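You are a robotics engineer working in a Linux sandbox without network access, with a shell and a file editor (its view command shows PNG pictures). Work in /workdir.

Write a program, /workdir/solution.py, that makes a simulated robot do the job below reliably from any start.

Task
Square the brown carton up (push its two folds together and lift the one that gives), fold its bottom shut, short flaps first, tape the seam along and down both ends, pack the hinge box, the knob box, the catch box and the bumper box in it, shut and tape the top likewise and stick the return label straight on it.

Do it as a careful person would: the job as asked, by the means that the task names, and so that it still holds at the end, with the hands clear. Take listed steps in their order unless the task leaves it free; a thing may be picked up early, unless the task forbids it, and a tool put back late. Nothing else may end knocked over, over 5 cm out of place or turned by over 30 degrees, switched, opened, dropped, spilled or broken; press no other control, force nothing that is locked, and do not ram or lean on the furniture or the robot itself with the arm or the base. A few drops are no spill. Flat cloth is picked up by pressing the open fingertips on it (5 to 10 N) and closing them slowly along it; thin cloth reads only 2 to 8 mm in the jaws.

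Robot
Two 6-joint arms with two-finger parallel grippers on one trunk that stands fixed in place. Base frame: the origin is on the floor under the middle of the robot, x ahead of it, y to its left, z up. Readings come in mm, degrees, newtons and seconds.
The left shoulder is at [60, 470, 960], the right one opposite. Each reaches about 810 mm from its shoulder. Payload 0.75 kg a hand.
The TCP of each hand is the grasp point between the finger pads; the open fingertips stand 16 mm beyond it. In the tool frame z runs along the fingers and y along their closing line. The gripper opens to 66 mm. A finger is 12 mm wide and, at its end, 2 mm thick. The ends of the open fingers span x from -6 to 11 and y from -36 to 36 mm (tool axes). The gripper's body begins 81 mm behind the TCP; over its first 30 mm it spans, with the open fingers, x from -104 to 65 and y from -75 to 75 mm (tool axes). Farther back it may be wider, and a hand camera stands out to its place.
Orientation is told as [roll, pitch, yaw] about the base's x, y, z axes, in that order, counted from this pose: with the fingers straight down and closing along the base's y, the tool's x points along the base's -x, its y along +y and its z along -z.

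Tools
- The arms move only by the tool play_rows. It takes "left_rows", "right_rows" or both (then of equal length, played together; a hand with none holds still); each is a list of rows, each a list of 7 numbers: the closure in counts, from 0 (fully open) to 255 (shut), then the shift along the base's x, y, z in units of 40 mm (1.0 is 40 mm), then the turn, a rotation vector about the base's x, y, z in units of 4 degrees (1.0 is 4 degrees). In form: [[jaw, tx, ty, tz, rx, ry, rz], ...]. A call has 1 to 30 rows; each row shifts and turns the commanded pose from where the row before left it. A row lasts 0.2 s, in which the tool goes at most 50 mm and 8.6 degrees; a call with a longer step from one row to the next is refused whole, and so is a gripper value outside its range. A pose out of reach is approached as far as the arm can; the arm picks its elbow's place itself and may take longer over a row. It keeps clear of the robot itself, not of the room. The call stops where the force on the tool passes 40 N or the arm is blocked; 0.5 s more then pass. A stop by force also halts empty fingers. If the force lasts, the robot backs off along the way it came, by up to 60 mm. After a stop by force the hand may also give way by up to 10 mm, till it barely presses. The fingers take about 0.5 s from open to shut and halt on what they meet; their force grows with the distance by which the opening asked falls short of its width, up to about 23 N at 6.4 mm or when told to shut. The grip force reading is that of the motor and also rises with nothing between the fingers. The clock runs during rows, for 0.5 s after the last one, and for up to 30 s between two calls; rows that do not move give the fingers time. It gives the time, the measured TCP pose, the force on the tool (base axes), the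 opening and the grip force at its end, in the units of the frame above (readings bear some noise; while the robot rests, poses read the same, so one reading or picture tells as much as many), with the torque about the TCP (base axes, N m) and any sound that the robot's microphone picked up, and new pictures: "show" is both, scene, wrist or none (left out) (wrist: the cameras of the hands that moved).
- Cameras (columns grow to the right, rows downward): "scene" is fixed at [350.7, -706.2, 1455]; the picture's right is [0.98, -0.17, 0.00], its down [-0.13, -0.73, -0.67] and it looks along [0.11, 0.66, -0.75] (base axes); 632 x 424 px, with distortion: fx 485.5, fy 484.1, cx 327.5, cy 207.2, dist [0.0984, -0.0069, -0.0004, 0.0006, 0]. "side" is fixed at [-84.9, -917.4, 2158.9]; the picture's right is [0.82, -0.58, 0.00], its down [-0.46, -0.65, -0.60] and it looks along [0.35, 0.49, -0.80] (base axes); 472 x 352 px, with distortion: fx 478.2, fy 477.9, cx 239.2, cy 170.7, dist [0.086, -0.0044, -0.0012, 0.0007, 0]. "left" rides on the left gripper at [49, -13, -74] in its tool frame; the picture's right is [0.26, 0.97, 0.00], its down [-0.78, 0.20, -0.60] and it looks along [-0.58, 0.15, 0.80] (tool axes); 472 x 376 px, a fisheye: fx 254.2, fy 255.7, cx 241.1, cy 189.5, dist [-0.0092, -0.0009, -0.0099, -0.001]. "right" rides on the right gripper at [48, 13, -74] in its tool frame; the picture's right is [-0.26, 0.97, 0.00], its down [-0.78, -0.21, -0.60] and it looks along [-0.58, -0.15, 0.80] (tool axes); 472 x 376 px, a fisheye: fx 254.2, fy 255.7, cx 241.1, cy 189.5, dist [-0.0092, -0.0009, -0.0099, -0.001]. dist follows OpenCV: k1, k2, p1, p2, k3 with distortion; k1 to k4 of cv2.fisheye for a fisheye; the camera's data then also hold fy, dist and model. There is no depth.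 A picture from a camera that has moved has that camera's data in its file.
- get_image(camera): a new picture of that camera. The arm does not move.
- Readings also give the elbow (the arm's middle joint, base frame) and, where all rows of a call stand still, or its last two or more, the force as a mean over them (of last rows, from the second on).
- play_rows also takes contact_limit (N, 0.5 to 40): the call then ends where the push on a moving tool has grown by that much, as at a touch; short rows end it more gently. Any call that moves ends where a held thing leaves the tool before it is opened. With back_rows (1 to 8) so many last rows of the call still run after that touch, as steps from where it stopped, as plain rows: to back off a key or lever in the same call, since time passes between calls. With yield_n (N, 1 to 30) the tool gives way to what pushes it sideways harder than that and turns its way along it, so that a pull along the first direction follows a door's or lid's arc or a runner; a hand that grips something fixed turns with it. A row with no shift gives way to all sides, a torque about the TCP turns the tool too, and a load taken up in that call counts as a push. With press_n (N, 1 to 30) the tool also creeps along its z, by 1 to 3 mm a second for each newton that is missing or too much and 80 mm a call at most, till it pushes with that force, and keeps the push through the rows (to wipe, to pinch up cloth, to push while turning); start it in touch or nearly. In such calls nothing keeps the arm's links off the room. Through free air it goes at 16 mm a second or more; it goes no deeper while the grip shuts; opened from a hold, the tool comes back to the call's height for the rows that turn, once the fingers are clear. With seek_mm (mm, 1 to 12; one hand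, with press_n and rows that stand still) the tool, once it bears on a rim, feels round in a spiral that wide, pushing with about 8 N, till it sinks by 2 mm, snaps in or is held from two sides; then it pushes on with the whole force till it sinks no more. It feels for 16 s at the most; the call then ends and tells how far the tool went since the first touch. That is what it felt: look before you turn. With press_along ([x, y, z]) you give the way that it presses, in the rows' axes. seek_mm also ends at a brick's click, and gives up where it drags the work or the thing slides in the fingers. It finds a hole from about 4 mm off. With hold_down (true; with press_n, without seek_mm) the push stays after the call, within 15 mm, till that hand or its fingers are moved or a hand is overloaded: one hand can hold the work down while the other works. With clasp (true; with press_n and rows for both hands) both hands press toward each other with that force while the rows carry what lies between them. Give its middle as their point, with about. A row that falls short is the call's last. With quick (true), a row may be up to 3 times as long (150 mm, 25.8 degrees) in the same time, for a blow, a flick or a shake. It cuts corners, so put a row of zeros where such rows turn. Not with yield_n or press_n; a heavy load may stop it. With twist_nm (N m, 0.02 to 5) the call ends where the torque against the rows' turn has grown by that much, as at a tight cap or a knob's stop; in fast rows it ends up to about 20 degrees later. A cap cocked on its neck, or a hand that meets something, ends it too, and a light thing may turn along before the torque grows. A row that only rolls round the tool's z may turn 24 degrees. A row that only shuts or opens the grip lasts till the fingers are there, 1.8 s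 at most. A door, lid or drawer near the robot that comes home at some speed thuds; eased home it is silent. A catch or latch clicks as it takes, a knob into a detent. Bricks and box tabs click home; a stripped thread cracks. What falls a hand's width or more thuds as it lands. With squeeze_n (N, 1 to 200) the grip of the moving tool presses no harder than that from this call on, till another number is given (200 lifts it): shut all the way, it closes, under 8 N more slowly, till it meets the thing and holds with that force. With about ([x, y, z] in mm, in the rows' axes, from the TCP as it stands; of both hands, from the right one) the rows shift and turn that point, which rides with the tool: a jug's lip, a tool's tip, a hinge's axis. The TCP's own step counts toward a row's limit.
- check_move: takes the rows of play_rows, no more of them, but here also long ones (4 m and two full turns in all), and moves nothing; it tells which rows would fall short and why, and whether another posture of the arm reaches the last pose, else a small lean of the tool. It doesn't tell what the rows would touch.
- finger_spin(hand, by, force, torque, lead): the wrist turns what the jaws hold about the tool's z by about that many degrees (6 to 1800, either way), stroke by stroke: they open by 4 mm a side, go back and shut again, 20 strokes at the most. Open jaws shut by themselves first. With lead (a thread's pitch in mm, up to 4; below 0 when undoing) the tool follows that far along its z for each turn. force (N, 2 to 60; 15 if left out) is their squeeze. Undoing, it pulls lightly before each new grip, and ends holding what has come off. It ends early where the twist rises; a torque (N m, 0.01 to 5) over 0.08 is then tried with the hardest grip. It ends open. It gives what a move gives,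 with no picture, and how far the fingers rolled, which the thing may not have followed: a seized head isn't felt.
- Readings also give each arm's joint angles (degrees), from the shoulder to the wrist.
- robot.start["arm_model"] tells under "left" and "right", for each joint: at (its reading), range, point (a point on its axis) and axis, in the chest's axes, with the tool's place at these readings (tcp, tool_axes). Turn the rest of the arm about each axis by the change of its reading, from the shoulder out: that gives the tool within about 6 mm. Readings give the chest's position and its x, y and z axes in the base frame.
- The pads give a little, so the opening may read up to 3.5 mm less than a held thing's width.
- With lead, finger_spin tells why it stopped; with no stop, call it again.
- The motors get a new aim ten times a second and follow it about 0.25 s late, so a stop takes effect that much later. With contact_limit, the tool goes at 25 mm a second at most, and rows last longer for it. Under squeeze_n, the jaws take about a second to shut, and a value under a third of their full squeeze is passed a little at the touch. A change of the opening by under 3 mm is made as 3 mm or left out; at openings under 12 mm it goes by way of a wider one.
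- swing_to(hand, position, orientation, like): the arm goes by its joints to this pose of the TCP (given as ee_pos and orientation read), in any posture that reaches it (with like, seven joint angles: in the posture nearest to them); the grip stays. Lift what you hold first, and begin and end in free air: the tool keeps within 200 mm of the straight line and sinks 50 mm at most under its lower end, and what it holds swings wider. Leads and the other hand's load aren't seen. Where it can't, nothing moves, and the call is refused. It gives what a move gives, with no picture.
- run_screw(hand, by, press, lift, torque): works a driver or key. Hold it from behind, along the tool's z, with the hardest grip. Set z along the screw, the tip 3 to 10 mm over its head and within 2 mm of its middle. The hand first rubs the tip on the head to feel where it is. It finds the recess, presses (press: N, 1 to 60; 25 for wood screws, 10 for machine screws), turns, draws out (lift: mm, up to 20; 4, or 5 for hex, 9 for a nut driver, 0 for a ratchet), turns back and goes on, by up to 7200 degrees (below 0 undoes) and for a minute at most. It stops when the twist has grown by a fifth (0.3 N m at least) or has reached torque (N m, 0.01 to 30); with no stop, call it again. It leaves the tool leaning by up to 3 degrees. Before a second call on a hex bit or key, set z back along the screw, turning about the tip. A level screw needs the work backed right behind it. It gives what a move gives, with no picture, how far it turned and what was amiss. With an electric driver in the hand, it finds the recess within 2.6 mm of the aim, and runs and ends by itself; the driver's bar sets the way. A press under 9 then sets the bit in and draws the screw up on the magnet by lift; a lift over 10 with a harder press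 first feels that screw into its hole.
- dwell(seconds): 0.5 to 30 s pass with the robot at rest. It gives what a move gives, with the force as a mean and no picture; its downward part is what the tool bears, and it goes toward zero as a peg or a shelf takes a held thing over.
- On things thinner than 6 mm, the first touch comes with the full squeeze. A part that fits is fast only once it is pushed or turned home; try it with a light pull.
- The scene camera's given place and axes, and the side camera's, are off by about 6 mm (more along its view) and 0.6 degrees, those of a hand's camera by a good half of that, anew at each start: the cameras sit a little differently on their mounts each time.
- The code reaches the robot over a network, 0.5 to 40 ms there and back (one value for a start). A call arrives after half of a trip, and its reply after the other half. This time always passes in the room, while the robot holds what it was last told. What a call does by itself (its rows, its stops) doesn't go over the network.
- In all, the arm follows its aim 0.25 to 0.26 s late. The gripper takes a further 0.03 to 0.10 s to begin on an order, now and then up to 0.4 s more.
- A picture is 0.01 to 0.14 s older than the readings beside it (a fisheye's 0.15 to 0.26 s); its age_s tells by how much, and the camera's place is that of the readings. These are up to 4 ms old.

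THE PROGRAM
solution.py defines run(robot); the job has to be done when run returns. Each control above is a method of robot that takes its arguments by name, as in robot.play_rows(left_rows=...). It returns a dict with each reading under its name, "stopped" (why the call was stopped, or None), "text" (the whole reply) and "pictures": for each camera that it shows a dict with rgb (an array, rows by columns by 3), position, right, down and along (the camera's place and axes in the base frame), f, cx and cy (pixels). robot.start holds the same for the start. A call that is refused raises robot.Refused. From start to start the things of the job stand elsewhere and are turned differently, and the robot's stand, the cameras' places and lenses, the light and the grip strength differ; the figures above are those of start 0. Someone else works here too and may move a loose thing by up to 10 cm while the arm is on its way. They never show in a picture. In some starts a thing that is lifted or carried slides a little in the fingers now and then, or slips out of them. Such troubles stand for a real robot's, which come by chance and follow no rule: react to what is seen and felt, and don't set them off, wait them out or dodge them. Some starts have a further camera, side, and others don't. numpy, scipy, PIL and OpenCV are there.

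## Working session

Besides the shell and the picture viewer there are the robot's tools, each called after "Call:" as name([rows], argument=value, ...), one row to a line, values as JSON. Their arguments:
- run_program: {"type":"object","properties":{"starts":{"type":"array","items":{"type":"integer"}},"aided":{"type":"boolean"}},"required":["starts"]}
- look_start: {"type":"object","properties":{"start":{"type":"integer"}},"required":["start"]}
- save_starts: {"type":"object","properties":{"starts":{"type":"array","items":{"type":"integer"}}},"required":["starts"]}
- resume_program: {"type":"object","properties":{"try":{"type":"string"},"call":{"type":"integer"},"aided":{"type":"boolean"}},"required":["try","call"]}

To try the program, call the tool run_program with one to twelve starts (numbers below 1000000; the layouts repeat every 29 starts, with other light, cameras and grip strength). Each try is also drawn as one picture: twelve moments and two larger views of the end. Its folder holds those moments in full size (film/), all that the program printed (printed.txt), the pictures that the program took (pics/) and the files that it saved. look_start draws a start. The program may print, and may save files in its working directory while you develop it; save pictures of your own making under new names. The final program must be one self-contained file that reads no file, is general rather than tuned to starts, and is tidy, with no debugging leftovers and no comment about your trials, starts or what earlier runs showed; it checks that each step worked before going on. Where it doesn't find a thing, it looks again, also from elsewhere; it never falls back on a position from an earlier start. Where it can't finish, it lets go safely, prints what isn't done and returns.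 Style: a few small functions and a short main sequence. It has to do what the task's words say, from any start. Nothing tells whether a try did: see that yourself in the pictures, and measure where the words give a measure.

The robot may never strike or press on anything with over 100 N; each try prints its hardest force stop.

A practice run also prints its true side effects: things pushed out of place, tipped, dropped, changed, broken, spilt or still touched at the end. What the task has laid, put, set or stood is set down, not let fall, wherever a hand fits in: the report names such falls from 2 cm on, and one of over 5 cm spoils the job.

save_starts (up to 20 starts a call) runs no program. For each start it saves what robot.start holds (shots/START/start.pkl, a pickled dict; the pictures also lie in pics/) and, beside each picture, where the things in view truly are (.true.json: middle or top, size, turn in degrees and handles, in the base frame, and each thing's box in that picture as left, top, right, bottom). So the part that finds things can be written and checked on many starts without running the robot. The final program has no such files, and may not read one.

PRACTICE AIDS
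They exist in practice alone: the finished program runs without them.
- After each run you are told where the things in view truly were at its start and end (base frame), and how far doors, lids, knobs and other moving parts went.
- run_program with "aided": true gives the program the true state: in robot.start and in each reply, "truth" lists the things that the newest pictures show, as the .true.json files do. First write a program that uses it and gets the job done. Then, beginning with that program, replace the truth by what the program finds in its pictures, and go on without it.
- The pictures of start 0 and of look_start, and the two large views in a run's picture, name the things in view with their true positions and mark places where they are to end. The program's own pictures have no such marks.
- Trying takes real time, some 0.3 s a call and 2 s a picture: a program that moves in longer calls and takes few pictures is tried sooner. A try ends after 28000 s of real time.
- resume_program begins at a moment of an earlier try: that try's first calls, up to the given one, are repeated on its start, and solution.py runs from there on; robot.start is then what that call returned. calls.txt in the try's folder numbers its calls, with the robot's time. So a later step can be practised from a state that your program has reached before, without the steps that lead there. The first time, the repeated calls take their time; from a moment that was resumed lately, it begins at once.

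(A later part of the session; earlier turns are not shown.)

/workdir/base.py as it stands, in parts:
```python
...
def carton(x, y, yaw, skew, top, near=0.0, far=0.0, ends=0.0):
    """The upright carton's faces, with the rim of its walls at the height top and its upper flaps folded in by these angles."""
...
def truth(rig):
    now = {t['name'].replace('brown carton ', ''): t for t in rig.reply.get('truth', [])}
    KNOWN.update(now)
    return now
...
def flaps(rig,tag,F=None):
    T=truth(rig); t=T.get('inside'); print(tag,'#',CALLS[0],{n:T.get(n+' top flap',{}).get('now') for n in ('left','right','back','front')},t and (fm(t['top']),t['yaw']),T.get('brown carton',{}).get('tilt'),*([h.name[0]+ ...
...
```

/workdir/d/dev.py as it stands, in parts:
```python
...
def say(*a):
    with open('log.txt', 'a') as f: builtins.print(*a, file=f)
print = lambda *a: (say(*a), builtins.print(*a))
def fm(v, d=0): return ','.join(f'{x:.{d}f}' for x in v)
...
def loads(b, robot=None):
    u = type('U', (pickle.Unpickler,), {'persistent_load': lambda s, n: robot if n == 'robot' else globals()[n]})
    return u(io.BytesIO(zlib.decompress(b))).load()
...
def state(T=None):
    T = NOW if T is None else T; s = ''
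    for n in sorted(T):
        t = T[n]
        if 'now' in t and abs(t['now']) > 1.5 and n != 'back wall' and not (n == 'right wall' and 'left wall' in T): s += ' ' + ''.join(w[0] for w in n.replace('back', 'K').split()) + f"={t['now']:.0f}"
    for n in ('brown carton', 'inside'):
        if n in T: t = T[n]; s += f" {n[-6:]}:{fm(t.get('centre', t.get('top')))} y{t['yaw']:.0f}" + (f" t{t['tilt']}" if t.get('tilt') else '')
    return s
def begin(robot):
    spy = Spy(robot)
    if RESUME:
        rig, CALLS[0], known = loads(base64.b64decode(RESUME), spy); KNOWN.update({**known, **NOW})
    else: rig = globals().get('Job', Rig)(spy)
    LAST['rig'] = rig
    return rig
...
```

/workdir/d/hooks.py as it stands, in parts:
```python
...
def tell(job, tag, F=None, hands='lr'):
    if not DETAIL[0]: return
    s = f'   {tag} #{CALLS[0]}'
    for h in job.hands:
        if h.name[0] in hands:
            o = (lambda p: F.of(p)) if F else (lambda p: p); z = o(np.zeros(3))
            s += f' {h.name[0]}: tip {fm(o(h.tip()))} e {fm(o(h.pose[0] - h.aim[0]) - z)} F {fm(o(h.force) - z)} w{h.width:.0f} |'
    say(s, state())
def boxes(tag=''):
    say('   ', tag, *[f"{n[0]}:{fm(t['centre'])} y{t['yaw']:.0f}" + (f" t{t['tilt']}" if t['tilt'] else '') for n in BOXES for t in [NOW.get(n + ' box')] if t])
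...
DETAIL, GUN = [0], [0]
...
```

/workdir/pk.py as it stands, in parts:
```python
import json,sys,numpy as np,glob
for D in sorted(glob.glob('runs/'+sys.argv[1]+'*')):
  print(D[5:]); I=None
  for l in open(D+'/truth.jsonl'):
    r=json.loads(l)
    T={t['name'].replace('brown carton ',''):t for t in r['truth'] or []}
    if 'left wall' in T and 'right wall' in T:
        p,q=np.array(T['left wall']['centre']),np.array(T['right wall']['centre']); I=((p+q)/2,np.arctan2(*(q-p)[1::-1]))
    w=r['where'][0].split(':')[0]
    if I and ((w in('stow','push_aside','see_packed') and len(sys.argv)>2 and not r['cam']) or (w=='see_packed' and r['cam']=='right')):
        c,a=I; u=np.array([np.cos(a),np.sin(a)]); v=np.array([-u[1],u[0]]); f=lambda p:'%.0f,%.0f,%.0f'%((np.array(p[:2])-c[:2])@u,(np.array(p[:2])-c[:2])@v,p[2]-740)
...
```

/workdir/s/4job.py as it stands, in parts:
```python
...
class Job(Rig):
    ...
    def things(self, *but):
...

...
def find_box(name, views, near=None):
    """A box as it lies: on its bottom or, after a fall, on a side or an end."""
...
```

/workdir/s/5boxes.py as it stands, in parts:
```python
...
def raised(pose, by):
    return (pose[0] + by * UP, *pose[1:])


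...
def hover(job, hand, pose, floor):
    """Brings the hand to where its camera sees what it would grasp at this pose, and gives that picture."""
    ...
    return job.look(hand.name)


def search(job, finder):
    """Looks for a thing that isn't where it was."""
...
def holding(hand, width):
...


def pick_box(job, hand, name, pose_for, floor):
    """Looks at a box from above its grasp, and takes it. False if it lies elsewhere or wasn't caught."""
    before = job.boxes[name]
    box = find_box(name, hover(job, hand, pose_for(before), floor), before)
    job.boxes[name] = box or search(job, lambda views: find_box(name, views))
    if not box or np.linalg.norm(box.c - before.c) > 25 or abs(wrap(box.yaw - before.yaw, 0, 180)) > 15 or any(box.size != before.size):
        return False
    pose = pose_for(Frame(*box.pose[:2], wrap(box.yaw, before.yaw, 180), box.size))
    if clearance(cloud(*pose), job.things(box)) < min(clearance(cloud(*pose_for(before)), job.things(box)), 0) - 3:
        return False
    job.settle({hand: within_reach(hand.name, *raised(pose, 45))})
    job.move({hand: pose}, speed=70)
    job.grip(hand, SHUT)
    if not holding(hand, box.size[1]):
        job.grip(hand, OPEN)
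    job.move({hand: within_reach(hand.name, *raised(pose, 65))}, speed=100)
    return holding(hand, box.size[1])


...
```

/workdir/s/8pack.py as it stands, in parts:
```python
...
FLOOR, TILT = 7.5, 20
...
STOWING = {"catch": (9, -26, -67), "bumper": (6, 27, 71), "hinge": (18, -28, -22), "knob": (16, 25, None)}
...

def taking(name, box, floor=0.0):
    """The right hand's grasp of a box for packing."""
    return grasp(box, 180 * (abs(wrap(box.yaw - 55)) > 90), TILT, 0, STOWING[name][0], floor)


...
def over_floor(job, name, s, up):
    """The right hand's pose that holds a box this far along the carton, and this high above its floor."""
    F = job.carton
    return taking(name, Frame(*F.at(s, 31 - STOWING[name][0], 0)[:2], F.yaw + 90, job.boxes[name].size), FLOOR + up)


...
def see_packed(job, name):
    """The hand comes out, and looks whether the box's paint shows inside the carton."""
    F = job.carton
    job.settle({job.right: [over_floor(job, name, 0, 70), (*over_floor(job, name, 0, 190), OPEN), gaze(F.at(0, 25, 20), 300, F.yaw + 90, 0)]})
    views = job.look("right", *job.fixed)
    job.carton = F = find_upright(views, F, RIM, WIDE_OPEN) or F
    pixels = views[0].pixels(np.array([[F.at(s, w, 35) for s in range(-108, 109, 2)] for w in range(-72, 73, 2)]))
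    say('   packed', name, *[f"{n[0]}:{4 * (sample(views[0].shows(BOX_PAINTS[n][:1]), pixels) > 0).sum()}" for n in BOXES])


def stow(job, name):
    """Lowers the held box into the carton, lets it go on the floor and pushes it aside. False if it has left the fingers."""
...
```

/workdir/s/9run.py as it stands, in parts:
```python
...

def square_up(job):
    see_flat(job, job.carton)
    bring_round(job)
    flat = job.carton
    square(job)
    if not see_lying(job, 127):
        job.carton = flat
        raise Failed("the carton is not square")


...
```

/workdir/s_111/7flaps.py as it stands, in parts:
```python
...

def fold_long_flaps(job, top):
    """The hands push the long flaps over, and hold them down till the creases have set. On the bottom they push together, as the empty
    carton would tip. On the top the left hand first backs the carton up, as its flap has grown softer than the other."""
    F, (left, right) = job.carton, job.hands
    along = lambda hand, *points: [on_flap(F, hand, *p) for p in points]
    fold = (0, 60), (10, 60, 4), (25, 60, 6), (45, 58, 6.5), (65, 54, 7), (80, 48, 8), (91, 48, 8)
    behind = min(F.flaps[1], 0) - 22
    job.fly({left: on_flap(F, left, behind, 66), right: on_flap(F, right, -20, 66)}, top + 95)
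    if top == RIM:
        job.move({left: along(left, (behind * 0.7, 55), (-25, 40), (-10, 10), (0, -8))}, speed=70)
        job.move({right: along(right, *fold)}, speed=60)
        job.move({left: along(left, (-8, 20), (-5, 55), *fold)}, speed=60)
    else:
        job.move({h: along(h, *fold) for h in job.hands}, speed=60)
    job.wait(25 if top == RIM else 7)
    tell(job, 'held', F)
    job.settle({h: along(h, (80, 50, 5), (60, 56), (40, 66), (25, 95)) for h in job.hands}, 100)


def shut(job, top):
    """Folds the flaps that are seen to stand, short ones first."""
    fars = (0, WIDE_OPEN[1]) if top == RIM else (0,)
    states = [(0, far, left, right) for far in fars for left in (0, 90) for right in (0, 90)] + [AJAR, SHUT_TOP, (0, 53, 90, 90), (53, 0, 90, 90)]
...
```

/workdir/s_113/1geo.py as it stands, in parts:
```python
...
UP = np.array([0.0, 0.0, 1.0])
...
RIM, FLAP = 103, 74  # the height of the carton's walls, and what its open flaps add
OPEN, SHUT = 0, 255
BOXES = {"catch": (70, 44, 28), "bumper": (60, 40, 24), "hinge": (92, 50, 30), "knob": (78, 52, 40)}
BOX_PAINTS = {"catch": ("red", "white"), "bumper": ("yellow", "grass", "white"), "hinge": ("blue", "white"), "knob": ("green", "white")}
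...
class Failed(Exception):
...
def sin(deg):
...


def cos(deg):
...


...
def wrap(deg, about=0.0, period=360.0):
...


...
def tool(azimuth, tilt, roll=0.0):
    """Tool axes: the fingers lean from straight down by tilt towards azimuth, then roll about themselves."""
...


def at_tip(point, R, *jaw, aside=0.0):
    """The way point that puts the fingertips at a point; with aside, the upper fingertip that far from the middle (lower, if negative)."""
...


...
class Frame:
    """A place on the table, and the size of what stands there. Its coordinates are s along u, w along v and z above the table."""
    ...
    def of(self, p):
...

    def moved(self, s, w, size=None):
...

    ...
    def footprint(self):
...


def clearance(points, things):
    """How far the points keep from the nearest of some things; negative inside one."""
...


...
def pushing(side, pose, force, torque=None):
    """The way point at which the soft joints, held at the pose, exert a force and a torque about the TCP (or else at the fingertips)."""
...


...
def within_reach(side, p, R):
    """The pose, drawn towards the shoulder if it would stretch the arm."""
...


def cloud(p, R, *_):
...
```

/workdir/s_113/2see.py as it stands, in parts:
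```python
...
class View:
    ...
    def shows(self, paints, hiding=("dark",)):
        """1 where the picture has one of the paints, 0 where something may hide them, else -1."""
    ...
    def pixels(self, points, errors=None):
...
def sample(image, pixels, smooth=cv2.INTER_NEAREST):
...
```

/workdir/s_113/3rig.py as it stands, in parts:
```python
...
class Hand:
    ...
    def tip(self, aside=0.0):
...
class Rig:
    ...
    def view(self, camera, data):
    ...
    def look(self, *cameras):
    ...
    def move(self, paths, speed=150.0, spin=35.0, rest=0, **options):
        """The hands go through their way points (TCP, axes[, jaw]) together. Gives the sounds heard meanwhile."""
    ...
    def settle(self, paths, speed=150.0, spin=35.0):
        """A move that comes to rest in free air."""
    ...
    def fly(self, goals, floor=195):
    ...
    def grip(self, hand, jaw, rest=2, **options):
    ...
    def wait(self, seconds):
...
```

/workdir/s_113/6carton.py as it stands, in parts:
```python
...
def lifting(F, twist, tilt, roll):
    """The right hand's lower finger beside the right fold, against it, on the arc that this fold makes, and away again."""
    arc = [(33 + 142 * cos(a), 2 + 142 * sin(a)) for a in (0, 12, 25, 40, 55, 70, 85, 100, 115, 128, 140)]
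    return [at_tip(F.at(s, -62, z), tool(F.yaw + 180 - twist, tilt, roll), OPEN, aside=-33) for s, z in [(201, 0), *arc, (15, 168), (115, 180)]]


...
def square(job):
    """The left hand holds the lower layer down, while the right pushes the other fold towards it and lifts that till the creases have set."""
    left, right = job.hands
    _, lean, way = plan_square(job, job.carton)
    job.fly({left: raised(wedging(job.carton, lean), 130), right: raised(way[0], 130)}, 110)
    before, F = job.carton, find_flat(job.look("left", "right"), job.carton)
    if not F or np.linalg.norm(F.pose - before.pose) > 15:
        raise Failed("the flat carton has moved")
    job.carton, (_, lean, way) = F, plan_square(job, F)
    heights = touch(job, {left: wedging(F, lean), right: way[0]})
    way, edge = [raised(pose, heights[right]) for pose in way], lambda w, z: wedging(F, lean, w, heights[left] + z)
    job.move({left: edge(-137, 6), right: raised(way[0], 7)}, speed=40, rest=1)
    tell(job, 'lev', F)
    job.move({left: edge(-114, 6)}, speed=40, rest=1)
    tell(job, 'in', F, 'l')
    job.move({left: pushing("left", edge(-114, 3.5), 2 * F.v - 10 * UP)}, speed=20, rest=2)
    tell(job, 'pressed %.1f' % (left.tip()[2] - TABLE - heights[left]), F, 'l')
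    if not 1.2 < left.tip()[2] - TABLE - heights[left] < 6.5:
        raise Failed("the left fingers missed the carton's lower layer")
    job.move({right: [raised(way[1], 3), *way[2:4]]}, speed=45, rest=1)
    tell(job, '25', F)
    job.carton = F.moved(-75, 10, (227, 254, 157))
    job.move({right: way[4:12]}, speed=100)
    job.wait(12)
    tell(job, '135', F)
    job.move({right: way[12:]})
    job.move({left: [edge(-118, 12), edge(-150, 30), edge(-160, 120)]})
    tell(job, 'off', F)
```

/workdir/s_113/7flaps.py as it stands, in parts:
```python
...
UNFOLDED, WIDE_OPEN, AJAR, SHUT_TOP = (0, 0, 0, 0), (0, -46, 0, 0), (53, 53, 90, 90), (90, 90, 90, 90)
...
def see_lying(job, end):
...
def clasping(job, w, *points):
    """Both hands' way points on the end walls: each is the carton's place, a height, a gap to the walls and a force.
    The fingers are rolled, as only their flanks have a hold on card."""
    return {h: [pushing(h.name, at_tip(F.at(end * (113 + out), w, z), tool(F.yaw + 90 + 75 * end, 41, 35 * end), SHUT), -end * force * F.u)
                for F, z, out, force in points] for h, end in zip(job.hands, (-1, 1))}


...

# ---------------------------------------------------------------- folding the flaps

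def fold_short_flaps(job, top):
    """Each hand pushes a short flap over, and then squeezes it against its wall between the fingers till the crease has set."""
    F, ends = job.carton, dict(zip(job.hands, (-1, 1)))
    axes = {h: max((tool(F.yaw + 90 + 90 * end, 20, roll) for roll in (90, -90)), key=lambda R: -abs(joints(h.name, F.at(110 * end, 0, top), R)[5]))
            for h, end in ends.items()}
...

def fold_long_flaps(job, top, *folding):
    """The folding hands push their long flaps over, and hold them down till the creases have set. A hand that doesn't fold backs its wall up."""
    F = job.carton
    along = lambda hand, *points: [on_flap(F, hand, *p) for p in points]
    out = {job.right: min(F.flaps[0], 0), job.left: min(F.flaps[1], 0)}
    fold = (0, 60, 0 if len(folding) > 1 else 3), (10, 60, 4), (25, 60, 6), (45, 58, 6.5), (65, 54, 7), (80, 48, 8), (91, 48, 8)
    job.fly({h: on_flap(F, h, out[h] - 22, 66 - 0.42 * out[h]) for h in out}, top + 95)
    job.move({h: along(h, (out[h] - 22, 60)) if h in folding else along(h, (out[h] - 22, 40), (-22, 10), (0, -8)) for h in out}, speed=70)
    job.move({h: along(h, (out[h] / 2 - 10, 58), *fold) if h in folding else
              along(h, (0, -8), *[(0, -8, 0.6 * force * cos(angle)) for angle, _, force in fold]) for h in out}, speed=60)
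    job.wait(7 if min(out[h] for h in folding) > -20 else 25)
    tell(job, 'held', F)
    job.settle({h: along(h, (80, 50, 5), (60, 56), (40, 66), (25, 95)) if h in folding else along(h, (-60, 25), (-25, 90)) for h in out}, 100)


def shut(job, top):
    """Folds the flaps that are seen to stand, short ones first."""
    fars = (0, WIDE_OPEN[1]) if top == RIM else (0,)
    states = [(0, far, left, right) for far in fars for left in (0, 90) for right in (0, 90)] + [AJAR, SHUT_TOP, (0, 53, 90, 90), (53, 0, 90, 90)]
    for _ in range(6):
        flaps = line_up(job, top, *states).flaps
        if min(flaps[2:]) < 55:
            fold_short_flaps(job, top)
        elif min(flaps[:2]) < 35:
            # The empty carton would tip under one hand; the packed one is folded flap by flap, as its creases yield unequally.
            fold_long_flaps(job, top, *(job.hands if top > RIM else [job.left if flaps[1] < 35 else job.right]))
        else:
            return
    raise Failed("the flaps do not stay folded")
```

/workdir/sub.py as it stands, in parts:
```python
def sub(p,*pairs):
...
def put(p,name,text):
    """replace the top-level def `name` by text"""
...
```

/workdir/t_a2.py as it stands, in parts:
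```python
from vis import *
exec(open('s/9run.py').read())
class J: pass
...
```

```bash
cd /workdir; grep -l "pick r .* 't', 90" runs/1*/log.txt; for s in 1 4 7; do python3 pk.py 111_start$s; done; diff <(sed -n '/^def stow/,/^def pack_box/p' s_111/8pack.py) <(sed -n '/^def stow/,/^def pack_box/p' s/8pack.py); for s in 12 13 15 16 17 18 19 21; do python3 pk.py 114_start$s | tail -1; done
```

```text
runs/111_start6/log.txt
runs/114_start22/log.txt
111_start1
  261 see_packed:3 C396,-142 tcp 0,0,52 w0 c:-85,30,21 y-5
  294 see_packed:3 C396,-142 tcp 0,0,52 w0 c:-85,30,21 y-5 b:85,34,19 y9
  351 see_packed:3 C398,-144 tcp 0,0,52 w0 h:-40,15,22 y-1 c:-88,30,21 y-1 b:85,33,19 y9
  383 see_packed:3 C398,-144 tcp 0,0,52 w0 h:-40,15,22 y-1 k:23,18,26 y-0 t5 c:-88,30,21 y-1 b:85,33,19 y9
111_start10
111_start11
  371 see_packed:3 C400,-144 tcp 0,0,52 w0 c:-84,28,21 y-6
  404 see_packed:3 C400,-144 tcp 0,0,52 w0 c:-84,28,21 y-6 b:84,37,19 y10
  440 see_packed:3 C402,-146 tcp 0,0,52 w0 h:-38,16,22 y-0 c:-86,28,21 y-2 b:85,37,19 y10
  471 see_packed:3 C402,-146 tcp 0,0,52 w0 h:-38,16,22 y-0 k:22,16,26 y1 t5 c:-86,28,21 y-2 b:85,37,19 y10
111_start4
  320 see_packed:3 C398,-144 tcp 0,0,52 w0 c:-85,28,21 y-6
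  353 see_packed:3 C398,-144 tcp 0,0,52 w0 c:-85,28,21 y-6 b:86,36,19 y9
  389 see_packed:3 C400,-146 tcp 0,0,52 w0 h:-40,16,22 y0 c:-88,28,21 y-1 b:85,35,19 y8
  420 see_packed:3 C400,-146 tcp 0,0,52 w0 h:-40,16,22 y0 k:23,19,26 y0 t5 c:-88,28,21 y-1 b:85,35,19 y8
111_start7
  276 see_packed:3 C404,-144 tcp 0,0,52 w0 c:-86,28,21 y-4
  309 see_packed:3 C404,-145 tcp 0,0,52 w0 c:-85,28,21 y-4 b:85,37,19 y9
  345 see_packed:3 C408,-148 tcp 0,0,52 w0 h:-39,17,22 y-1 c:-87,28,21 y-2 b:86,37,19 y8
  376 see_packed:3 C408,-148 tcp 0,0,52 w0 h:-39,17,22 y-1 k:23,18,26 y0 t5 c:-87,28,21 y-2 b:86,37,19 y8
4c4
<     at = lambda s, up: over_floor(job, name, s, up)
---
>     at, s = lambda s, up: over_floor(job, name, s, up), s - np.sign(s) * (BOXES[name][1] - size[1]) / 2
  423 see_packed:4 C402,-147 tcp 0,0,52 w0 h:-41,18,22 y-0 k:24,19,26 y-0 t6 c:-87,32,21 y-0 b:86,38,19 y9
  408 see_packed:4 C391,-140 tcp 0,0,52 w0 h:-37,17,22 y-0 k:22,17,26 y-0 t5 c:-86,29,21 y-3 b:84,38,19 y11
  341 see_packed:4 C398,-139 tcp 0,0,52 w0 h:-41,16,22 y-1 k:21,16,26 y1 t5 c:-87,25,21 y-1 b:84,33,19 y9
  440 see_packed:4 C396,-142 tcp 0,0,52 w0 h:-37,20,22 y1 k:25,18,26 y1 t6 c:-87,30,21 y-2 b:85,36,19 y8
  386 see_packed:4 C406,-146 tcp 0,0,52 w0 h:-41,17,22 y0 k:22,18,26 y1 t5 c:-88,29,21 y0 b:86,38,19 y7
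  385 see_packed:4 C395,-142 tcp 0,0,52 w0 h:-38,16,22 y-0 k:24,17,26 y1 t6 c:-86,24,21 y-2 b:85,34,19 y8
  380 see_packed:4 C404,-146 tcp 0,0,52 w0 h:-40,19,22 y-2 k:26,19,26 y1 t6 c:-87,25,21 y-2 b:87,36,19 y5
  395 see_packed:4 C392,-144 tcp 0,0,52 w0 h:-39,16,22 y2 k:22,16,26 y1 t5 c:-87,29,21 y-0 b:85,35,19 y8
```

```bash
cd /workdir; python3 pk.py 111_start6 all | cut -c1-150 | sed -n 1,60p | grep -v 'right\b' | tail -32; python3 pk.py 114_start22 all | sed -n 1,60p | awk '$1>309 && $1<322'
```

```text
  280 see_packed:3 C400,-138 tcp 0,0,52 w0 c:-82,24,21 y-7
  301 stow:4 C400,-138 tcp -7,38,245 w22 b:2,26,232 y-0 t90
  305 stow:9 C400,-138 tcp -8,37,236 w22 c:-82,24,21 y-7 b:1,25,222 y-0 t90
  306 stow:13 C400,-138 tcp 16,36,95 w22 c:-82,24,21 y-7 b:27,25,81 y1 t90
  307 stow:15 C400,-138 tcp 16,35,44 w22 c:-82,24,21 y-7 b:27,23,31 y1 t90
  308 stow:17 C400,-138 tcp 15,34,43 w35 c:-82,24,21 y-7 b:24,24,29 y1 t101
  309 stow:18 C400,-138 tcp 16,38,76 w35 c:-82,24,21 y-7 b:-5,24,16 y-1 t180
  310 push_aside:5 C400,-138 tcp 17,39,79 w0 c:-82,24,21 y-7 b:-5,24,16 y-1 t180
  311 push_aside:9 C400,-138 tcp -10,32,76 w0 c:-43,30,21 y-9 b:48,27,16 y-1 t180
  312 see_packed:2 C429,-164 tcp -47,31,234 w66 c:-82,23,21 y-8 b:10,23,16 y0 t180
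  313 see_packed:3 C429,-164 tcp 0,0,52 w0 c:-82,23,21 y-8 b:10,23,16 y0 t180
  334 stow:4 C429,-164 tcp -7,36,233 w49 h:2,13,222 y1 t1
  338 stow:9 C429,-164 tcp -7,37,226 w49 h:1,14,215 y1 t1 c:-82,23,21 y-8
  339 stow:13 C429,-164 tcp -38,33,84 w49 h:-26,10,73 y1 t1 c:-82,23,21 y-8
  340 stow:15 C432,-161 tcp -40,37,52 w49 h:-27,14,42 y1 t1 c:-81,24,21 y-8
  341 stow:17 C432,-161 tcp -40,36,47 w60 h:-30,14,34 y-6 t26 c:-85,24,21 y-4
  342 stow:18 C430,-163 tcp -40,36,69 w60 h:-32,14,34 y-6 t34 c:-86,24,21 y-4
  343 push_aside:5 C426,-158 tcp -31,40,75 w0 h:-41,16,22 y3 c:-89,22,21 y2
  344 push_aside:7 C426,-158 tcp -31,40,76 w0 h:-41,16,22 y3 c:-89,22,21 y2
  345 push_aside:8 C430,-163 tcp -39,40,76 w0 h:-41,17,22 y4 c:-89,23,21 y3
  346 push_aside:9 C431,-163 tcp -11,31,76 w0 h:-41,17,22 y3 c:-89,22,21 y3
  347 push_aside:12 C431,-163 tcp -10,31,76 w0 h:-41,17,22 y3 c:-89,22,21 y3
  348 see_packed:2 C431,-163 tcp -8,38,226 w66 h:-41,17,22 y3 c:-89,22,21 y3
  349 see_packed:3 C431,-163 tcp 0,0,52 w0 h:-41,17,22 y3 c:-89,22,21 y3 b:3,32,16 y3 t180
  370 stow:4 C431,-163 tcp -6,35,245 w51 k:1,15,229 y1 t1
  374 stow:9 C431,-163 tcp -6,37,236 w51 h:-41,17,22 y3 k:1,16,220 y1 c:-89,22,21 y3 b:3,32,16 y3 t180
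  375 stow:13 C431,-163 tcp 18,34,92 w51 h:-41,17,22 y3 k:27,14,77 y1 t1 c:-89,22,21 y3 b:3,32,16 y3 t180
  376 stow:15 C431,-163 tcp 18,43,62 w51 h:-41,17,22 y3 k:28,23,47 y1 t1 c:-89,23,21 y3 b:4,34,15 y3 t180
  377 stow:17 C432,-163 tcp 18,38,47 w63 h:-42,16,22 y3 k:32,22,46 y3 t18 c:-90,22,21 y3 b:2,33,16 y3 t180
  378 stow:18 C432,-163 tcp 18,39,77 w62 h:-42,16,22 y3 k:30,21,47 y3 t11 c:-90,22,21 y3 b:2,33,16 y3 t180
  379 see_packed:2 C432,-163 tcp -7,40,235 w66 h:-42,16,22 y3 k:66,24,33 y3 t90 c:-90,22,21 y3 b:2,33,16 y3 t180
  380 see_packed:3 C432,-163 tcp 0,0,52 w0 h:-42,16,22 y3 k:66,24,33 y3 t90 c:-90,22,21 y3 b:2,33,16 y3 t180
  310 stow:9 C396,-142 tcp 3,29,234 w22 c:-84,28,21 y-6 b:3,24,216 y1 t90
  311 stow:13 C396,-142 tcp 19,33,102 w22 c:-84,28,21 y-6 b:18,27,84 y1 t90
  312 stow:15 C396,-142 tcp 21,33,44 w22 c:-84,28,21 y-6 b:21,27,26 y1 t90
  313 stow:17 C396,-142 tcp 22,33,43 w34 c:-84,28,21 y-6 b:21,27,24 y1 t90
  314 stow:18 C396,-142 tcp 22,33,78 w34 c:-84,28,21 y-6 b:21,27,24 y1 t90
  315 push_aside:5 C396,-142 tcp 22,33,78 w0 c:-84,28,21 y-6 b:21,27,24 y1 t90
  316 push_aside:9 C396,-142 tcp 6,27,76 w0 c:-43,32,21 y-7 b:64,28,24 y1 t90
  317 see_packed:3 C424,-172 tcp -37,-5,238 w66 c:-84,28,21 y-5 b:23,27,24 y3 t90
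  318 see_packed:4 C424,-172 tcp 0,0,52 w0 c:-84,28,21 y-5 b:23,27,24 y3 t90
```

```bash
cd /workdir; grep -B14 'FAILED lay_tape' runs/114_start12/log.txt | cut -c1-150 | tail -9; grep -B6 'FAILED lay_tape' runs/114_start15/log.txt | cut -c1-150;  grep -B6 'FAILED lay_tape' runs/114_start18/log.txt | cut -c1-150; echo; for s in 12 13 15 16 17 18 19 21; do echo $s; grep '126,-22,73\|138,-10,73' runs/114_start$s/log.txt | cut -c1-130; done
```

```text
   -126,-38,-12,6,0,-3 rip rd -75,0,-16 #141 tr -127,-4,-36 p-8 s-1 y-2 h 188,21,164 g 248,-37,-5 a48 F 3,-7,-8 w26
   -126,-24,-12,8,0,-3  rd -69,0,-1 #143 tr -126,-8,-23 p-7 s-2 y-4 h 190,27,161 g 248,-37,-4 a49 F 2,-7,-9 w27
   -126,-13,-12,8,0,-3  rd -65,1,13 #145 tr -126,-9,-11 p-7 s-2 y-4 h 191,31,159 g 248,-37,-4 a49 F 3,-7,-9 w28
   -126,26,-5  rd -127,-1,27 #147 tr -131,24,24 p-4 s6 y2 h 169,-30,188 g 252,-38,-7 a40 F -2,4,-4 w22
   held 7.0,-3.0,-4.7,0.7 0.79/43 256,-33,-3 a42
   -105,23,2  rd -106,-1,23 #150 tr -105,4,25 p2 s1 y-0 h 171,-32,188 g 253,-36,-8 a40 F -5,10,3 w22
  #151 roll:2 {'heard': 'snap, rip'}
   -105,14,5,0,9 snaprip rd -108,-2,11 #152 tr -105,-1,13 p5 s-1 y-1 h 173,-34,185 g 253,-36,-8 a41 F -4,6,8 w22
  FAILED lay_tape the tape broke
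   held 4.3,-0.9,3.8,1.9 0.86/82 254,-33,15 a58
   -105,23,2  rd -103,-3,15 #771 tr -102,0,15 p2 s1 y-0 h 208,-26,147 g 254,-32,7 a56 F -4,7,-4 w22
   -105,23,2  rd -105,-4,20 #773 tr -104,1,20 p2 s1 y-0 h 207,-26,149 g 254,-31,7 a56 F 2,-1,-8 w22
   -105,23,2  rd -106,1,29 #775 tr -106,7,29 p2 s2 y1 h 207,-25,150 g 255,-31,7 a56 F 3,-4,-8 w22
  #776 roll:2 {'heard': 'snap, rip'}
   -105,14,5,0,9 snaprip rd -111,5,11 #777 tr -103,7,13 p4 s0 y0 h 206,-32,145 g 252,-31,9 a57 F -3,3,9 w22
  FAILED lay_tape the tape broke
   -126,26,-5  rd -122,-5,17 #469 tr -123,-6,9 p-5 s-0 y2 h 198,-25,151 g 248,-31,-5 a52 F -3,3,-6 w22
   held 5.7,-0.5,1.8,1.8 0.89/79 247,-33,5 a54
   -105,23,2  rd -103,-2,17 #472 tr -95,5,17 p1 s2 y0 h 198,-28,150 g 248,-31,-4 a52 F -5,7,-3 w22
   -105,23,2  rd -103,-4,20 #474 tr -96,5,19 p1 s2 y1 h 197,-26,151 g 248,-31,-4 a52 F -0,-1,-7 w22
  #475 roll:2 {'heard': 'snap, rip'}
   -105,14,5,0,9 snaprip rd -110,3,14 #476 tr -100,4,13 p4 s0 y0 h 201,-30,145 g 248,-31,-4 a53 F -3,3,10 w22
  FAILED lay_tape the tape broke

12
   138,-10,73  rd 136,2,-3 #222 tr 132,3,-4 p73 s-1 y-1 h 184,-41,179 g 258,-31,-4 a45 F -6,-5,-4 w22
   138,-10,73  rd 137,0,-7 #224 tr 134,2,-8 p73 s-1 y-1 h 183,-41,179 g 258,-30,-4 a45 F -7,-7,-4 w22
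   126,-22,73,-7,0,4 rip rd 114,-0,-1 #226 tr 127,-10,-43 p68 s8 y8 h 185,-85,164 g 259,-30,-4 a49 F 6,0,-1 w26
   138,-10,73  rd 135,-2,-7 #536 tr 133,3,-10 p73 s0 y0 h 184,-41,177 g 257,-31,-6 a45 F -7,-5,-3 w22
   126,-22,73,-7,0,4 rip rd 112,-2,1 #538 tr 128,-12,-42 p67 s7 y9 h 188,-84,159 g 259,-30,-6 a49 F -0,-5,-2 w26
13
   138,-10,73  rd 138,2,2 #204 tr 138,1,-1 p73 s0 y-2 h 175,-40,189 g 258,-32,-7 a41 F -5,-5,-4 w22
   138,-10,73  rd 137,-0,-6 #206 tr 137,-3,-9 p73 s-0 y-1 h 176,-40,188 g 258,-32,-7 a41 F 1,1,-2 w22
   138,-10,73  rd 137,0,-10 #208 tr 137,-2,-12 p74 s0 y-1 h 175,-39,188 g 258,-32,-7 a41 F -4,-3,-3 w22
   126,-22,73,-7,0,4 rip rd 117,-0,-7 #210 tr 126,-2,-34 p72 s2 y0 h 173,-66,185 g 259,-31,-7 a42 F 7,0,-2 w24
   138,-10,73  rd 138,2,-2 #523 tr 140,8,-5 p73 s0 y0 h 183,-40,180 g 258,-32,-6 a44 F -6,-5,-3 w22
   138,-10,73  rd 138,1,-5 #525 tr 140,8,-10 p73 s0 y-0 h 182,-41,181 g 257,-33,-6 a44 F -0,-0,-3 w22
   138,-10,73  rd 137,-1,-10 #527 tr 138,5,-14 p73 s0 y0 h 183,-41,179 g 258,-32,-6 a44 F 1,0,-2 w22
   126,-22,73,-7,0,4 rip rd 113,-0,-5 #529 tr 126,-2,-37 p70 s4 y5 h 184,-71,170 g 259,-32,-6 a46 F 2,-4,-2 w24
15
   138,-10,73  rd 136,-1,-5 #140 tr 137,-5,-11 p74 s0 y-2 h 189,-39,176 g 258,-39,4 a48 F -5,-4,-4 w22
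   138,-10,73  rd 136,-0,-9 #142 tr 139,-6,-16 p74 s-1 y-1 h 189,-40,174 g 257,-39,5 a48 F -6,-5,-4 w22
   126,-22,73,-7,0,4 rip rd 115,1,0 #144 tr 125,0,-27 p73 s-2 y-3 h 183,-63,175 g 258,-38,4 a47 F 8,1,-2 w23
   138,-10,73  rd 135,-1,-5 #845 tr 137,-7,-9 p74 s-1 y1 h 203,-39,161 g 259,-38,5 a52 F -6,-4,-1 w22
   138,-10,73  rd 138,-0,-9 #847 tr 139,-6,-13 p74 s-1 y1 h 203,-39,161 g 260,-38,5 a53 F -6,-5,-2 w22
   126,-22,73,-7,0,4 rip rd 113,1,2 #849 tr 126,-7,-27 p73 s-1 y3 h 199,-66,156 g 259,-38,4 a53 F 1,-4,-2 w23
16
   138,-10,73  rd 138,2,-2 #237 tr 134,-4,0 p74 s0 y-1 h 187,-33,167 g 251,-30,-6 a47 F -7,-6,-4 w22
   138,-10,73  rd 138,2,-5 #239 tr 135,-5,-4 p74 s-0 y-0 h 188,-33,166 g 252,-31,-6 a47 F 0,0,-2 w22
   138,-10,73  rd 139,-0,-10 #241 tr 135,-7,-8 p74 s0 y-0 h 188,-33,167 g 252,-30,-5 a47 F 1,0,-3 w22
   126,-22,73,-7,0,4 rip rd 119,-3,-5 #243 tr 126,-10,-26 p73 s-1 y-0 h 184,-57,163 g 251,-30,-6 a47 F 9,-1,-1 w23
   138,-10,73  rd 138,1,-2 #555 tr 137,4,-2 p73 s0 y2 h 187,-34,170 g 253,-30,-8 a46 F -7,-6,-3 w22
   138,-10,73  rd 137,0,-7 #557 tr 137,3,-4 p74 s0 y2 h 187,-31,170 g 253,-30,-8 a46 F -4,-2,-3 w22
   126,-22,73,-7,0,4 rip rd 115,1,-1 #559 tr 126,3,-24 p72 s-0 y3 h 183,-59,165 g 252,-30,-8 a46 F 0,-5,-1 w23
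17
   138,-10,73  rd 137,2,-1 #173 tr 138,-1,-7 p73 s0 y-1 h 184,-46,164 g 248,-37,2 a49 F -6,-5,-3 w22
   138,-10,73  rd 139,1,-6 #175 tr 139,-2,-11 p73 s0 y-1 h 185,-45,165 g 249,-37,1 a49 F -0,-0,-2 w22
   126,-22,73,-7,0,4 rip rd 113,-1,-0 #177 tr 127,-10,-40 p69 s5 y4 h 183,-82,154 g 250,-36,1 a51 F 5,0,-2 w25
   138,-10,73  rd 137,0,-1 #488 tr 141,1,-7 p73 s0 y2 h 190,-47,159 g 249,-37,2 a50 F -7,-6,-2 w22
   138,-10,73  rd 136,-1,-6 #490 tr 139,0,-13 p74 s-0 y2 h 190,-48,160 g 250,-37,1 a50 F -7,-7,-2 w22
   126,-22,73,-7,0,4 rip rd 109,-0,-1 #492 tr 127,-8,-41 p69 s5 y8 h 189,-83,148 g 252,-37,1 a53 F -1,-4,-1 w25
18
   138,-10,73  rd 136,0,-1 #184 tr 137,-5,-2 p73 s0 y-1 h 194,-36,161 g 253,-31,-1 a50 F -6,-5,-4 w22
   138,-10,73  rd 136,-1,-7 #186 tr 137,-6,-8 p74 s0 y-1 h 194,-37,161 g 252,-32,-0 a50 F -6,-5,-3 w22
   126,-22,73,-7,0,4 rip rd 112,-1,0 #188 tr 127,-12,-36 p70 s4 y3 h 193,-74,152 g 254,-31,-1 a52 F 6,-0,-2 w25
   138,-10,73  rd 137,2,-4 #546 tr 138,1,-4 p73 s0 y1 h 206,-34,148 g 254,-32,1 a54 F -6,-4,-2 w22
   138,-10,73  rd 138,1,-6 #548 tr 139,2,-7 p73 s0 y1 h 204,-35,149 g 253,-32,1 a54 F -3,-2,-2 w22
   126,-22,73,-7,0,4 riprip rd 108,-0,1 #550 tr 128,-15,-44 p67 s4 y9 h 205,-82,131 g 255,-30,2 a59 F 2,-3,-1 w26
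19
   138,-10,73  rd 137,-1,-5 #178 tr 137,-9,-4 p74 s1 y0 h 189,-37,166 g 253,-32,-5 a48 F -8,-6,-4 w22
   138,-10,73  rd 138,-1,-8 #180 tr 137,-8,-8 p74 s1 y-0 h 188,-38,168 g 253,-32,-6 a47 F -9,-7,-3 w22
   126,-22,73,-7,0,4 rip rd 118,-2,2 #182 tr 126,-3,-18 p74 s-1 y-1 h 182,-59,168 g 252,-31,-6 a46 F 8,0,-2 w23
   138,-10,73  rd 136,-1,-7 #536 tr 136,-4,-6 p73 s0 y1 h 196,-37,157 g 252,-31,-7 a50 F -8,-7,-2 w22
   126,-22,73,-7,0,4 rip rd 117,0,4 #538 tr 126,-7,-16 p73 s0 y2 h 195,-59,151 g 251,-31,-6 a51 F -0,-6,-2 w23
21
   138,-10,73  rd 137,0,-8 #175 tr 136,1,-10 p73 s0 y-1 h 189,-38,183 g 264,-32,-8 a44 F -6,-4,-4 w22
   126,-22,73,-7,0,4 rip rd 117,2,1 #177 tr 126,1,-29 p70 s2 y1 h 187,-69,178 g 265,-31,-8 a45 F 7,1,-2 w24
   138,-10,73  rd 136,1,-1 #510 tr 136,3,-3 p73 s0 y1 h 182,-38,182 g 258,-32,-9 a43 F -7,-6,-2 w22
   138,-10,73  rd 137,0,-7 #512 tr 137,0,-8 p74 s-0 y2 h 183,-37,181 g 258,-32,-9 a43 F -7,-6,-3 w22
   126,-22,73,-7,0,4 rip rd 117,0,-0 #514 tr 126,1,-24 p73 s-1 y2 h 180,-61,178 g 258,-31,-9 a43 F 6,-1,-2 w23
```

```bash
cd /workdir; cp -r s s_114; python3 - <<'E'
from sub import *
sub('s/6carton.py',
('115, 128, 140)]','115, 128, 138)]'),
('''    job.move({right: way[4:12]}, speed=100)
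''','''    job.move({right: way[4:11]}, speed=100)
    with suppress(Failed):  # the carton may go no farther
        job.move({right: way[11]}, speed=30)
'''))
sub('s/9run.py',('''def square_up(job):
''','''def square_up(job):
    if job.attempt and see_lying(job, 127):
        return
'''))
sub('s/7flaps.py',
('''    return {h: [pushing(h.name, at_tip(F.at(end * (113 + out), w, z), tool(F.yaw + 90 + 75 * end, 41, 35 * end), SHUT), -end * force * F.u)
                for F, z, out, force in points] for h, end in zip(job.hands, (-1, 1))}''',
'''    def on_wall(side, end, F, z, out, force):
        pose = within_reach(side, *at_tip(F.at(end * (113 + out), w, z), tool(F.yaw + 90 + 75 * end, 41, 35 * end)))
        return pushing(side, (*pose, SHUT), -end * force * F.u)
    return {h: [on_wall(h.name, end, *point) for point in points] for h, end in zip(job.hands, (-1, 1))}'''),
('''            # The empty carton would tip under one hand; the packed one is folded flap by flap, as its creases yield unequally.
            fold_long_flaps(job, top, *(job.hands if top > RIM else [job.left if flaps[1] < 35 else job.right]))''',
'''            fold_long_flaps(job, top)'''))
put('s/7flaps.py','on_flap','''
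def on_flap(F, hand, *points):
    """Way points for the shut fingertips on the outside of the far (left hand) or near (right hand) long flap.
    Each is an angle by which the flap is bent in, a distance from its crease and a force."""
    side, R = (1, tool(F.yaw - 45, 45)) if hand.name == "left" else (-1, tool(F.yaw + 90, 38))

    def at(angle, radius, force=0.0):
        along, into = cos(angle) * UP - side * sin(angle) * F.v, -sin(angle) * UP - side * cos(angle) * F.v
        return pushing(hand.name, at_tip(F.at(0, side * 76.5, F.size[2]) + radius * along - 4 * into, R, SHUT), force * into)
    return [at(*point) for point in points]


def folding(angle):
    """The points that take a long flap from this angle down."""
    return [(angle - 22, 60), (angle / 2 - 10 if angle < 0 else angle - 10, 58), *[point for point in FOLD if point[0] > angle - 5]]


def fold_stiff_flap(job, hand, angle):
    """Pushes harder and harder till a long flap gives, while the other hand holds the carton down."""
    F = job.carton
    job.move({hand: on_flap(F, hand, (-60, 25), (min(angle, 0) - 22, 60), (-5, 60), (10, 60, 4))}, speed=70)
    for extra in (0, 2, 4, 6):
        job.move({hand: on_flap(F, hand, (30, 58, 6 + extra))}, speed=50, rest=1)
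        say('   stiff', hand.name[0], extra, fm(F.of(hand.tip())), fm(F.of(F.c + hand.force)), state())
        if abs(F.of(hand.tip())[1]) < 57:
            break
    job.move({hand: on_flap(F, hand, *[(a, radius, force + 0.7 * extra) for a, radius, force in FOLD[3:]])}, speed=60)
''')
put('s/7flaps.py','fold_long_flaps','''
def fold_long_flaps(job, top):
    """Each hand pushes a long flap over, and holds it down till the crease has set. While one begins, the other backs its wall up;
    but the empty carton would tip, so there both begin together."""
    F, (left, right) = job.carton, job.hands
    angles = {h: min(a, 0) if a < 35 else AJAR[0] for h, a in zip((right, left), F.flaps)}
    first, second = (right, left) if angles[right] > 0 else (left, right)
    job.fly({h: on_flap(F, h, (a - 22, 66 - 0.42 * min(a, 0)))[0] for h, a in angles.items()}, top + 95)
    if angles[first] > 0:
        job.move({first: on_flap(F, first, *folding(angles[first]))}, speed=60)
        fold_stiff_flap(job, second, angles[second])
    elif top == RIM:
        way = folding(angles[first])
        job.move({second: on_flap(F, second, (-22, 40), (-22, 10), (0, -8))}, speed=70)
        job.move({first: on_flap(F, first, *way), second: on_flap(F, second, *[(0, -8, 0.6 * sum(force) * cos(a)) for a, _, *force in way])}, speed=60)
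        fold_stiff_flap(job, second, angles[second])
    else:
        job.move({h: on_flap(F, h, *folding(a)) for h, a in angles.items()}, speed=60)
    job.wait(7 if min(angles.values()) > -20 else 18)
    tell(job, 'held', F)
    job.settle({h: on_flap(F, h, (80, 50, 5), (60, 56), (40, 66), (25, 95)) for h in angles}, 100)
''')
sub('s/7flaps.py',('''# ---------------------------------------------------------------- folding the flaps

''','''# ---------------------------------------------------------------- folding the flaps

FOLD = (0, 60, 1), (10, 60, 4), (25, 60, 6), (45, 58, 6.5), (65, 54, 7), (80, 48, 8), (91, 48, 8)


'''))
put('s/5boxes.py','pick_box','''
def lies_there(view, name, box):
    """Whether the picture shows the box's paints where its top should be."""
    top = box.moved(0, 0, 0.7 * box.size).footprint() + box.size[2] * UP
    seen = sample(view.shows(BOX_PAINTS[name]), view.pixels(top[None]))
    say('   there', name, (seen > 0).sum(), (seen < 0).sum())
    return seen.sum() > 0


def pick_box(job, hand, name, pose_for, floor):
    """Looks at a box from above its grasp, and takes it. False if it lies elsewhere or wasn't caught."""
    before = job.boxes[name]
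    box = find_box(name, hover(job, hand, pose_for(before), floor), before)
    job.boxes[name] = box or search(job, lambda views: find_box(name, views))
    if not box or np.linalg.norm(box.c - before.c) > 25 or abs(wrap(box.yaw - before.yaw, 0, 180)) > 15 or any(box.size != before.size):
        return False
    pose = pose_for(Frame(*box.pose[:2], wrap(box.yaw, before.yaw, 180), box.size))
    if clearance(cloud(*pose), job.things(box)) < min(clearance(cloud(*pose_for(before)), job.things(box)), 0) - 3:
        return False
    job.settle({hand: within_reach(hand.name, *raised(pose, 45))})
    if not lies_there(*job.look(hand.name), name, box):
        return False
    job.move({hand: pose}, speed=70)
    if hand.pose[0][2] < pose[0][2] + 10:
        job.grip(hand, SHUT)
    if not holding(hand, box.size[1]):
        job.grip(hand, OPEN)
    job.move({hand: within_reach(hand.name, *raised(pose, 65))}, speed=100)
    return holding(hand, box.size[1])
''')
sub('s/8pack.py',
('''def taking(name, box, floor=0.0):''','''def taking(name, box, floor=0.0, lean=0.0):'''),
('TILT, 0, STOWING[name][0], floor)','TILT, lean, STOWING[name][0], floor)'),
('''    """The right hand's pose that holds a box this far along the carton, and this high above its floor."""
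    F = job.carton
    return taking(name, Frame(*F.at(s, 31 - STOWING[name][0], 0)[:2], F.yaw + 90, job.boxes[name].size), FLOOR + up)''',
'''    """The right hand's pose that holds a box this far along the carton, and this high above its floor. It leans away from an end wall."""
    F, lean = job.carton, 0.6 * (np.clip(s, -28, 28) - s)
    return taking(name, Frame(*F.at(s, 31 - STOWING[name][0], 0)[:2], F.yaw + 90, job.boxes[name].size), FLOOR + up, lean)'''),
('''    at, s = lambda s, up: over_floor(job, name, s, up), s - np.sign(s) * (BOXES[name][1] - size[1]) / 2
''','''    at = lambda s, up: over_floor(job, name, s, up)
    if push and size[1] < BOXES[name][1]:  # a box on its side would catch on the edge of the short flap below
        s = 45 * np.sign(s)
'''),
('''for n in BOXES])
''','''for n in BOXES])
    if (sample(views[0].shows(BOX_PAINTS[name][:1]), pixels) > 0).sum() < 60:
        raise Failed(f"the {name} box is not seen in the carton")
'''))
E
cat > e/lf.py <<'E'
def run(robot):
    job = begin(robot); DETAIL[0] = 1
    shut(job, TOP); say('flaps', fm(job.carton.flaps), state())
cv2.setNumThreads(1); TOP = RIM + FLAP
E
./mk.sh e/lf.py 114_start20 108; python3 - <<'E'
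import json,glob,numpy as np
# how far off its aim the hand is when it has come down on a box
v=[]
for D in sorted(glob.glob('/workdir/runs/11[14]_start*')):
    for l in open(D+'/truth.jsonl'):
        d=json.loads(l)
        if d['where'] and d['where'][0] in('pick_box:11','pick_box:9') and d['fn']=='play_rows' and 'target' in d:
            i=0 if d['hands']==['l'] else 1; h=('left','right')[i]
            v.append((round(d[h+'_ee_pos'][2]-d['target'][i][2],1),h[0],D[-11:],d['call']))
v.sort(); print(len(v),v[:3],v[len(v)//2],v[-12:])
E
```

```text
230 [(-5.5, 'l', '114_start12', 19), (-4.0, 'r', '/111_start8', 301), (-3.6, 'l', '/111_start9', 74)] (-0.1, 'l', '/111_start9', 294) [(1.6, 'r', '114_start15', 292), (1.7, 'l', '111_start11', 411), (1.7, 'l', '114_start17', 362), (1.7, 'l', '114_start23', 19), (1.9, 'l', '/111_start5', 29), (2.0, 'l', '/111_start4', 19), (2.4, 'l', '114_start12', 363), (2.7, 'l', '/111_start9', 363), (3.2, 'r', '/111_start1', 323), (15.6, 'l', '/111_start9', 39), (16.1, 'r', '114_start22', 282), (31.9, 'l', '/111_start4', 49)]
```

Call:
resume_program(try="114_start20", call=108, aided=true)

```text
start 20: the program ran to its end; ended at 273 s after 31 calls; force stops 0; side effects: none; picture: runs/115_start20/film.png
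truly, at the start (base frame, mm): hinge box middle [400.0, 75.0, 755.0], turned 4.0 degrees; brown carton inside top [455.0, -135.0, 818.0], turned -90.0 degrees; knob box middle [371.0, 194.0, 760.0], turned 13.0 degrees; catch box middle [525.0, 44.0, 754.0], turned 118.0 degrees; bumper box middle [507.0, 203.0, 752.0], turned 85.0 degrees; return label middle [620.0, 155.0, 815.0], turned -90.0 degrees; brown carton front bottom flap middle [411.0, -135.0, 742.0], turned to 0.0 degrees (shut 90.0, open 0.0); brown carton left bottom flap middle [415.0, -100.0, 748.0], turned to 0.0 degrees (shut 90.0, open 0.0); brown carton back bottom flap middle [411.0, -285.0, 751.0], turned to 0.0 degrees (shut 90.0, open 0.0); brown carton left wall middle [500.0, -100.0, 748.0], turned to 2.0 degrees (shut 90.0, open 0.0); brown carton back wall middle [500.0, -285.0, 751.0], turned to 178.0 degrees (shut 90.0, open 0.0); brown carton left top flap middle [585.0, -100.0, 748.0], turned to 0.0 degrees (shut 90.0, open 0.0); brown carton front top flap middle [589.0, -135.0, 742.0], turned to 0.0 degrees (shut 90.0, open 0.0); brown carton back top flap middle [589.0, -285.0, 751.0], turned to 0.0 degrees (shut 90.0, open 0.0); label feeder middle [646.0, 155.0, 777.0], turned -90.0 degrees
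truly, at the end (base frame, mm): brown carton middle [342.0, -128.0, 866.0], turned -48.0 degrees; hinge box middle [361.0, 299.0, 755.0], turned -90.0 degrees; brown carton inside top [400.0, -77.0, 911.0], turned -48.0 degrees; knob box middle [371.0, 194.0, 760.0], turned 13.0 degrees; catch box middle [449.0, 277.0, 754.0], turned -90.0 degrees; bumper box middle [507.0, 203.0, 752.0], turned 85.0 degrees; return label middle [620.0, 155.0, 815.0], turned -90.0 degrees; brown carton front bottom flap middle [365.0, -107.0, 940.0], turned to 53.3 degrees (shut 90.0, open 0.0); brown carton left bottom flap middle [352.0, -25.0, 909.0], turned to 97.0 degrees (shut 90.0, open 0.0); brown carton back bottom flap middle [439.0, -51.0, 940.0], turned to 52.9 degrees (shut 90.0, open 0.0); brown carton left wall middle [328.0, 4.0, 866.0], turned to 87.4 degrees (shut 90.0, open 0.0); brown carton right bottom flap middle [452.0, -134.0, 908.0], turned to 98.5 degrees (shut 90.0, open 0.0); brown carton back wall middle [462.0, -31.0, 866.0], turned to 92.6 degrees (shut 90.0, open 0.0); brown carton right wall middle [476.0, -163.0, 866.0], turned to 87.4 degrees (shut 90.0, open 0.0); brown carton left top flap middle [328.0, 4.0, 782.0], turned to -0.0 degrees (shut 90.0, open 0.0); brown carton front top flap middle [343.0, -127.0, 778.0], turned to 1.5 degrees (shut 90.0, open 0.0)
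truly, parts that move: brown carton front bottom flap turns from 90 (shut) to 0 (open) degrees: 0 at the start, -1.5 to 90.7 on the way, 53.3 at the end; brown carton left bottom flap turns from 90 (shut) to 0 (open) degrees: 0 at the start, 0 to 160 on the way, 97 at the end; brown carton back bottom flap turns from 90 (shut) to 0 (open) degrees: 0 at the start, -11.2 to 90.6 on the way, 52.9 at the end; brown carton left wall turns from 90 (shut) to 0 (open) degrees: 2 at the start, 2 to 135 on the way, 87.4 at the end; brown carton back wall turns from 90 (shut) to 0 (open) degrees: 178 at the start, 45 to 178 on the way, 92.6 at the end; brown carton left top flap turns from 90 (shut) to 0 (open) degrees: 0 at the start, 0 to 0 on the way, -0 at the end; brown carton front top flap turns from 90 (shut) to 0 (open) degrees: 0 at the start, 0 to 5.6 on the way, 1.5 at the end; brown carton back top flap turns from 90 (shut) to 0 (open) degrees: 0 at the start, -2.1 to 4.2 on the way, 1.4 at the end
```

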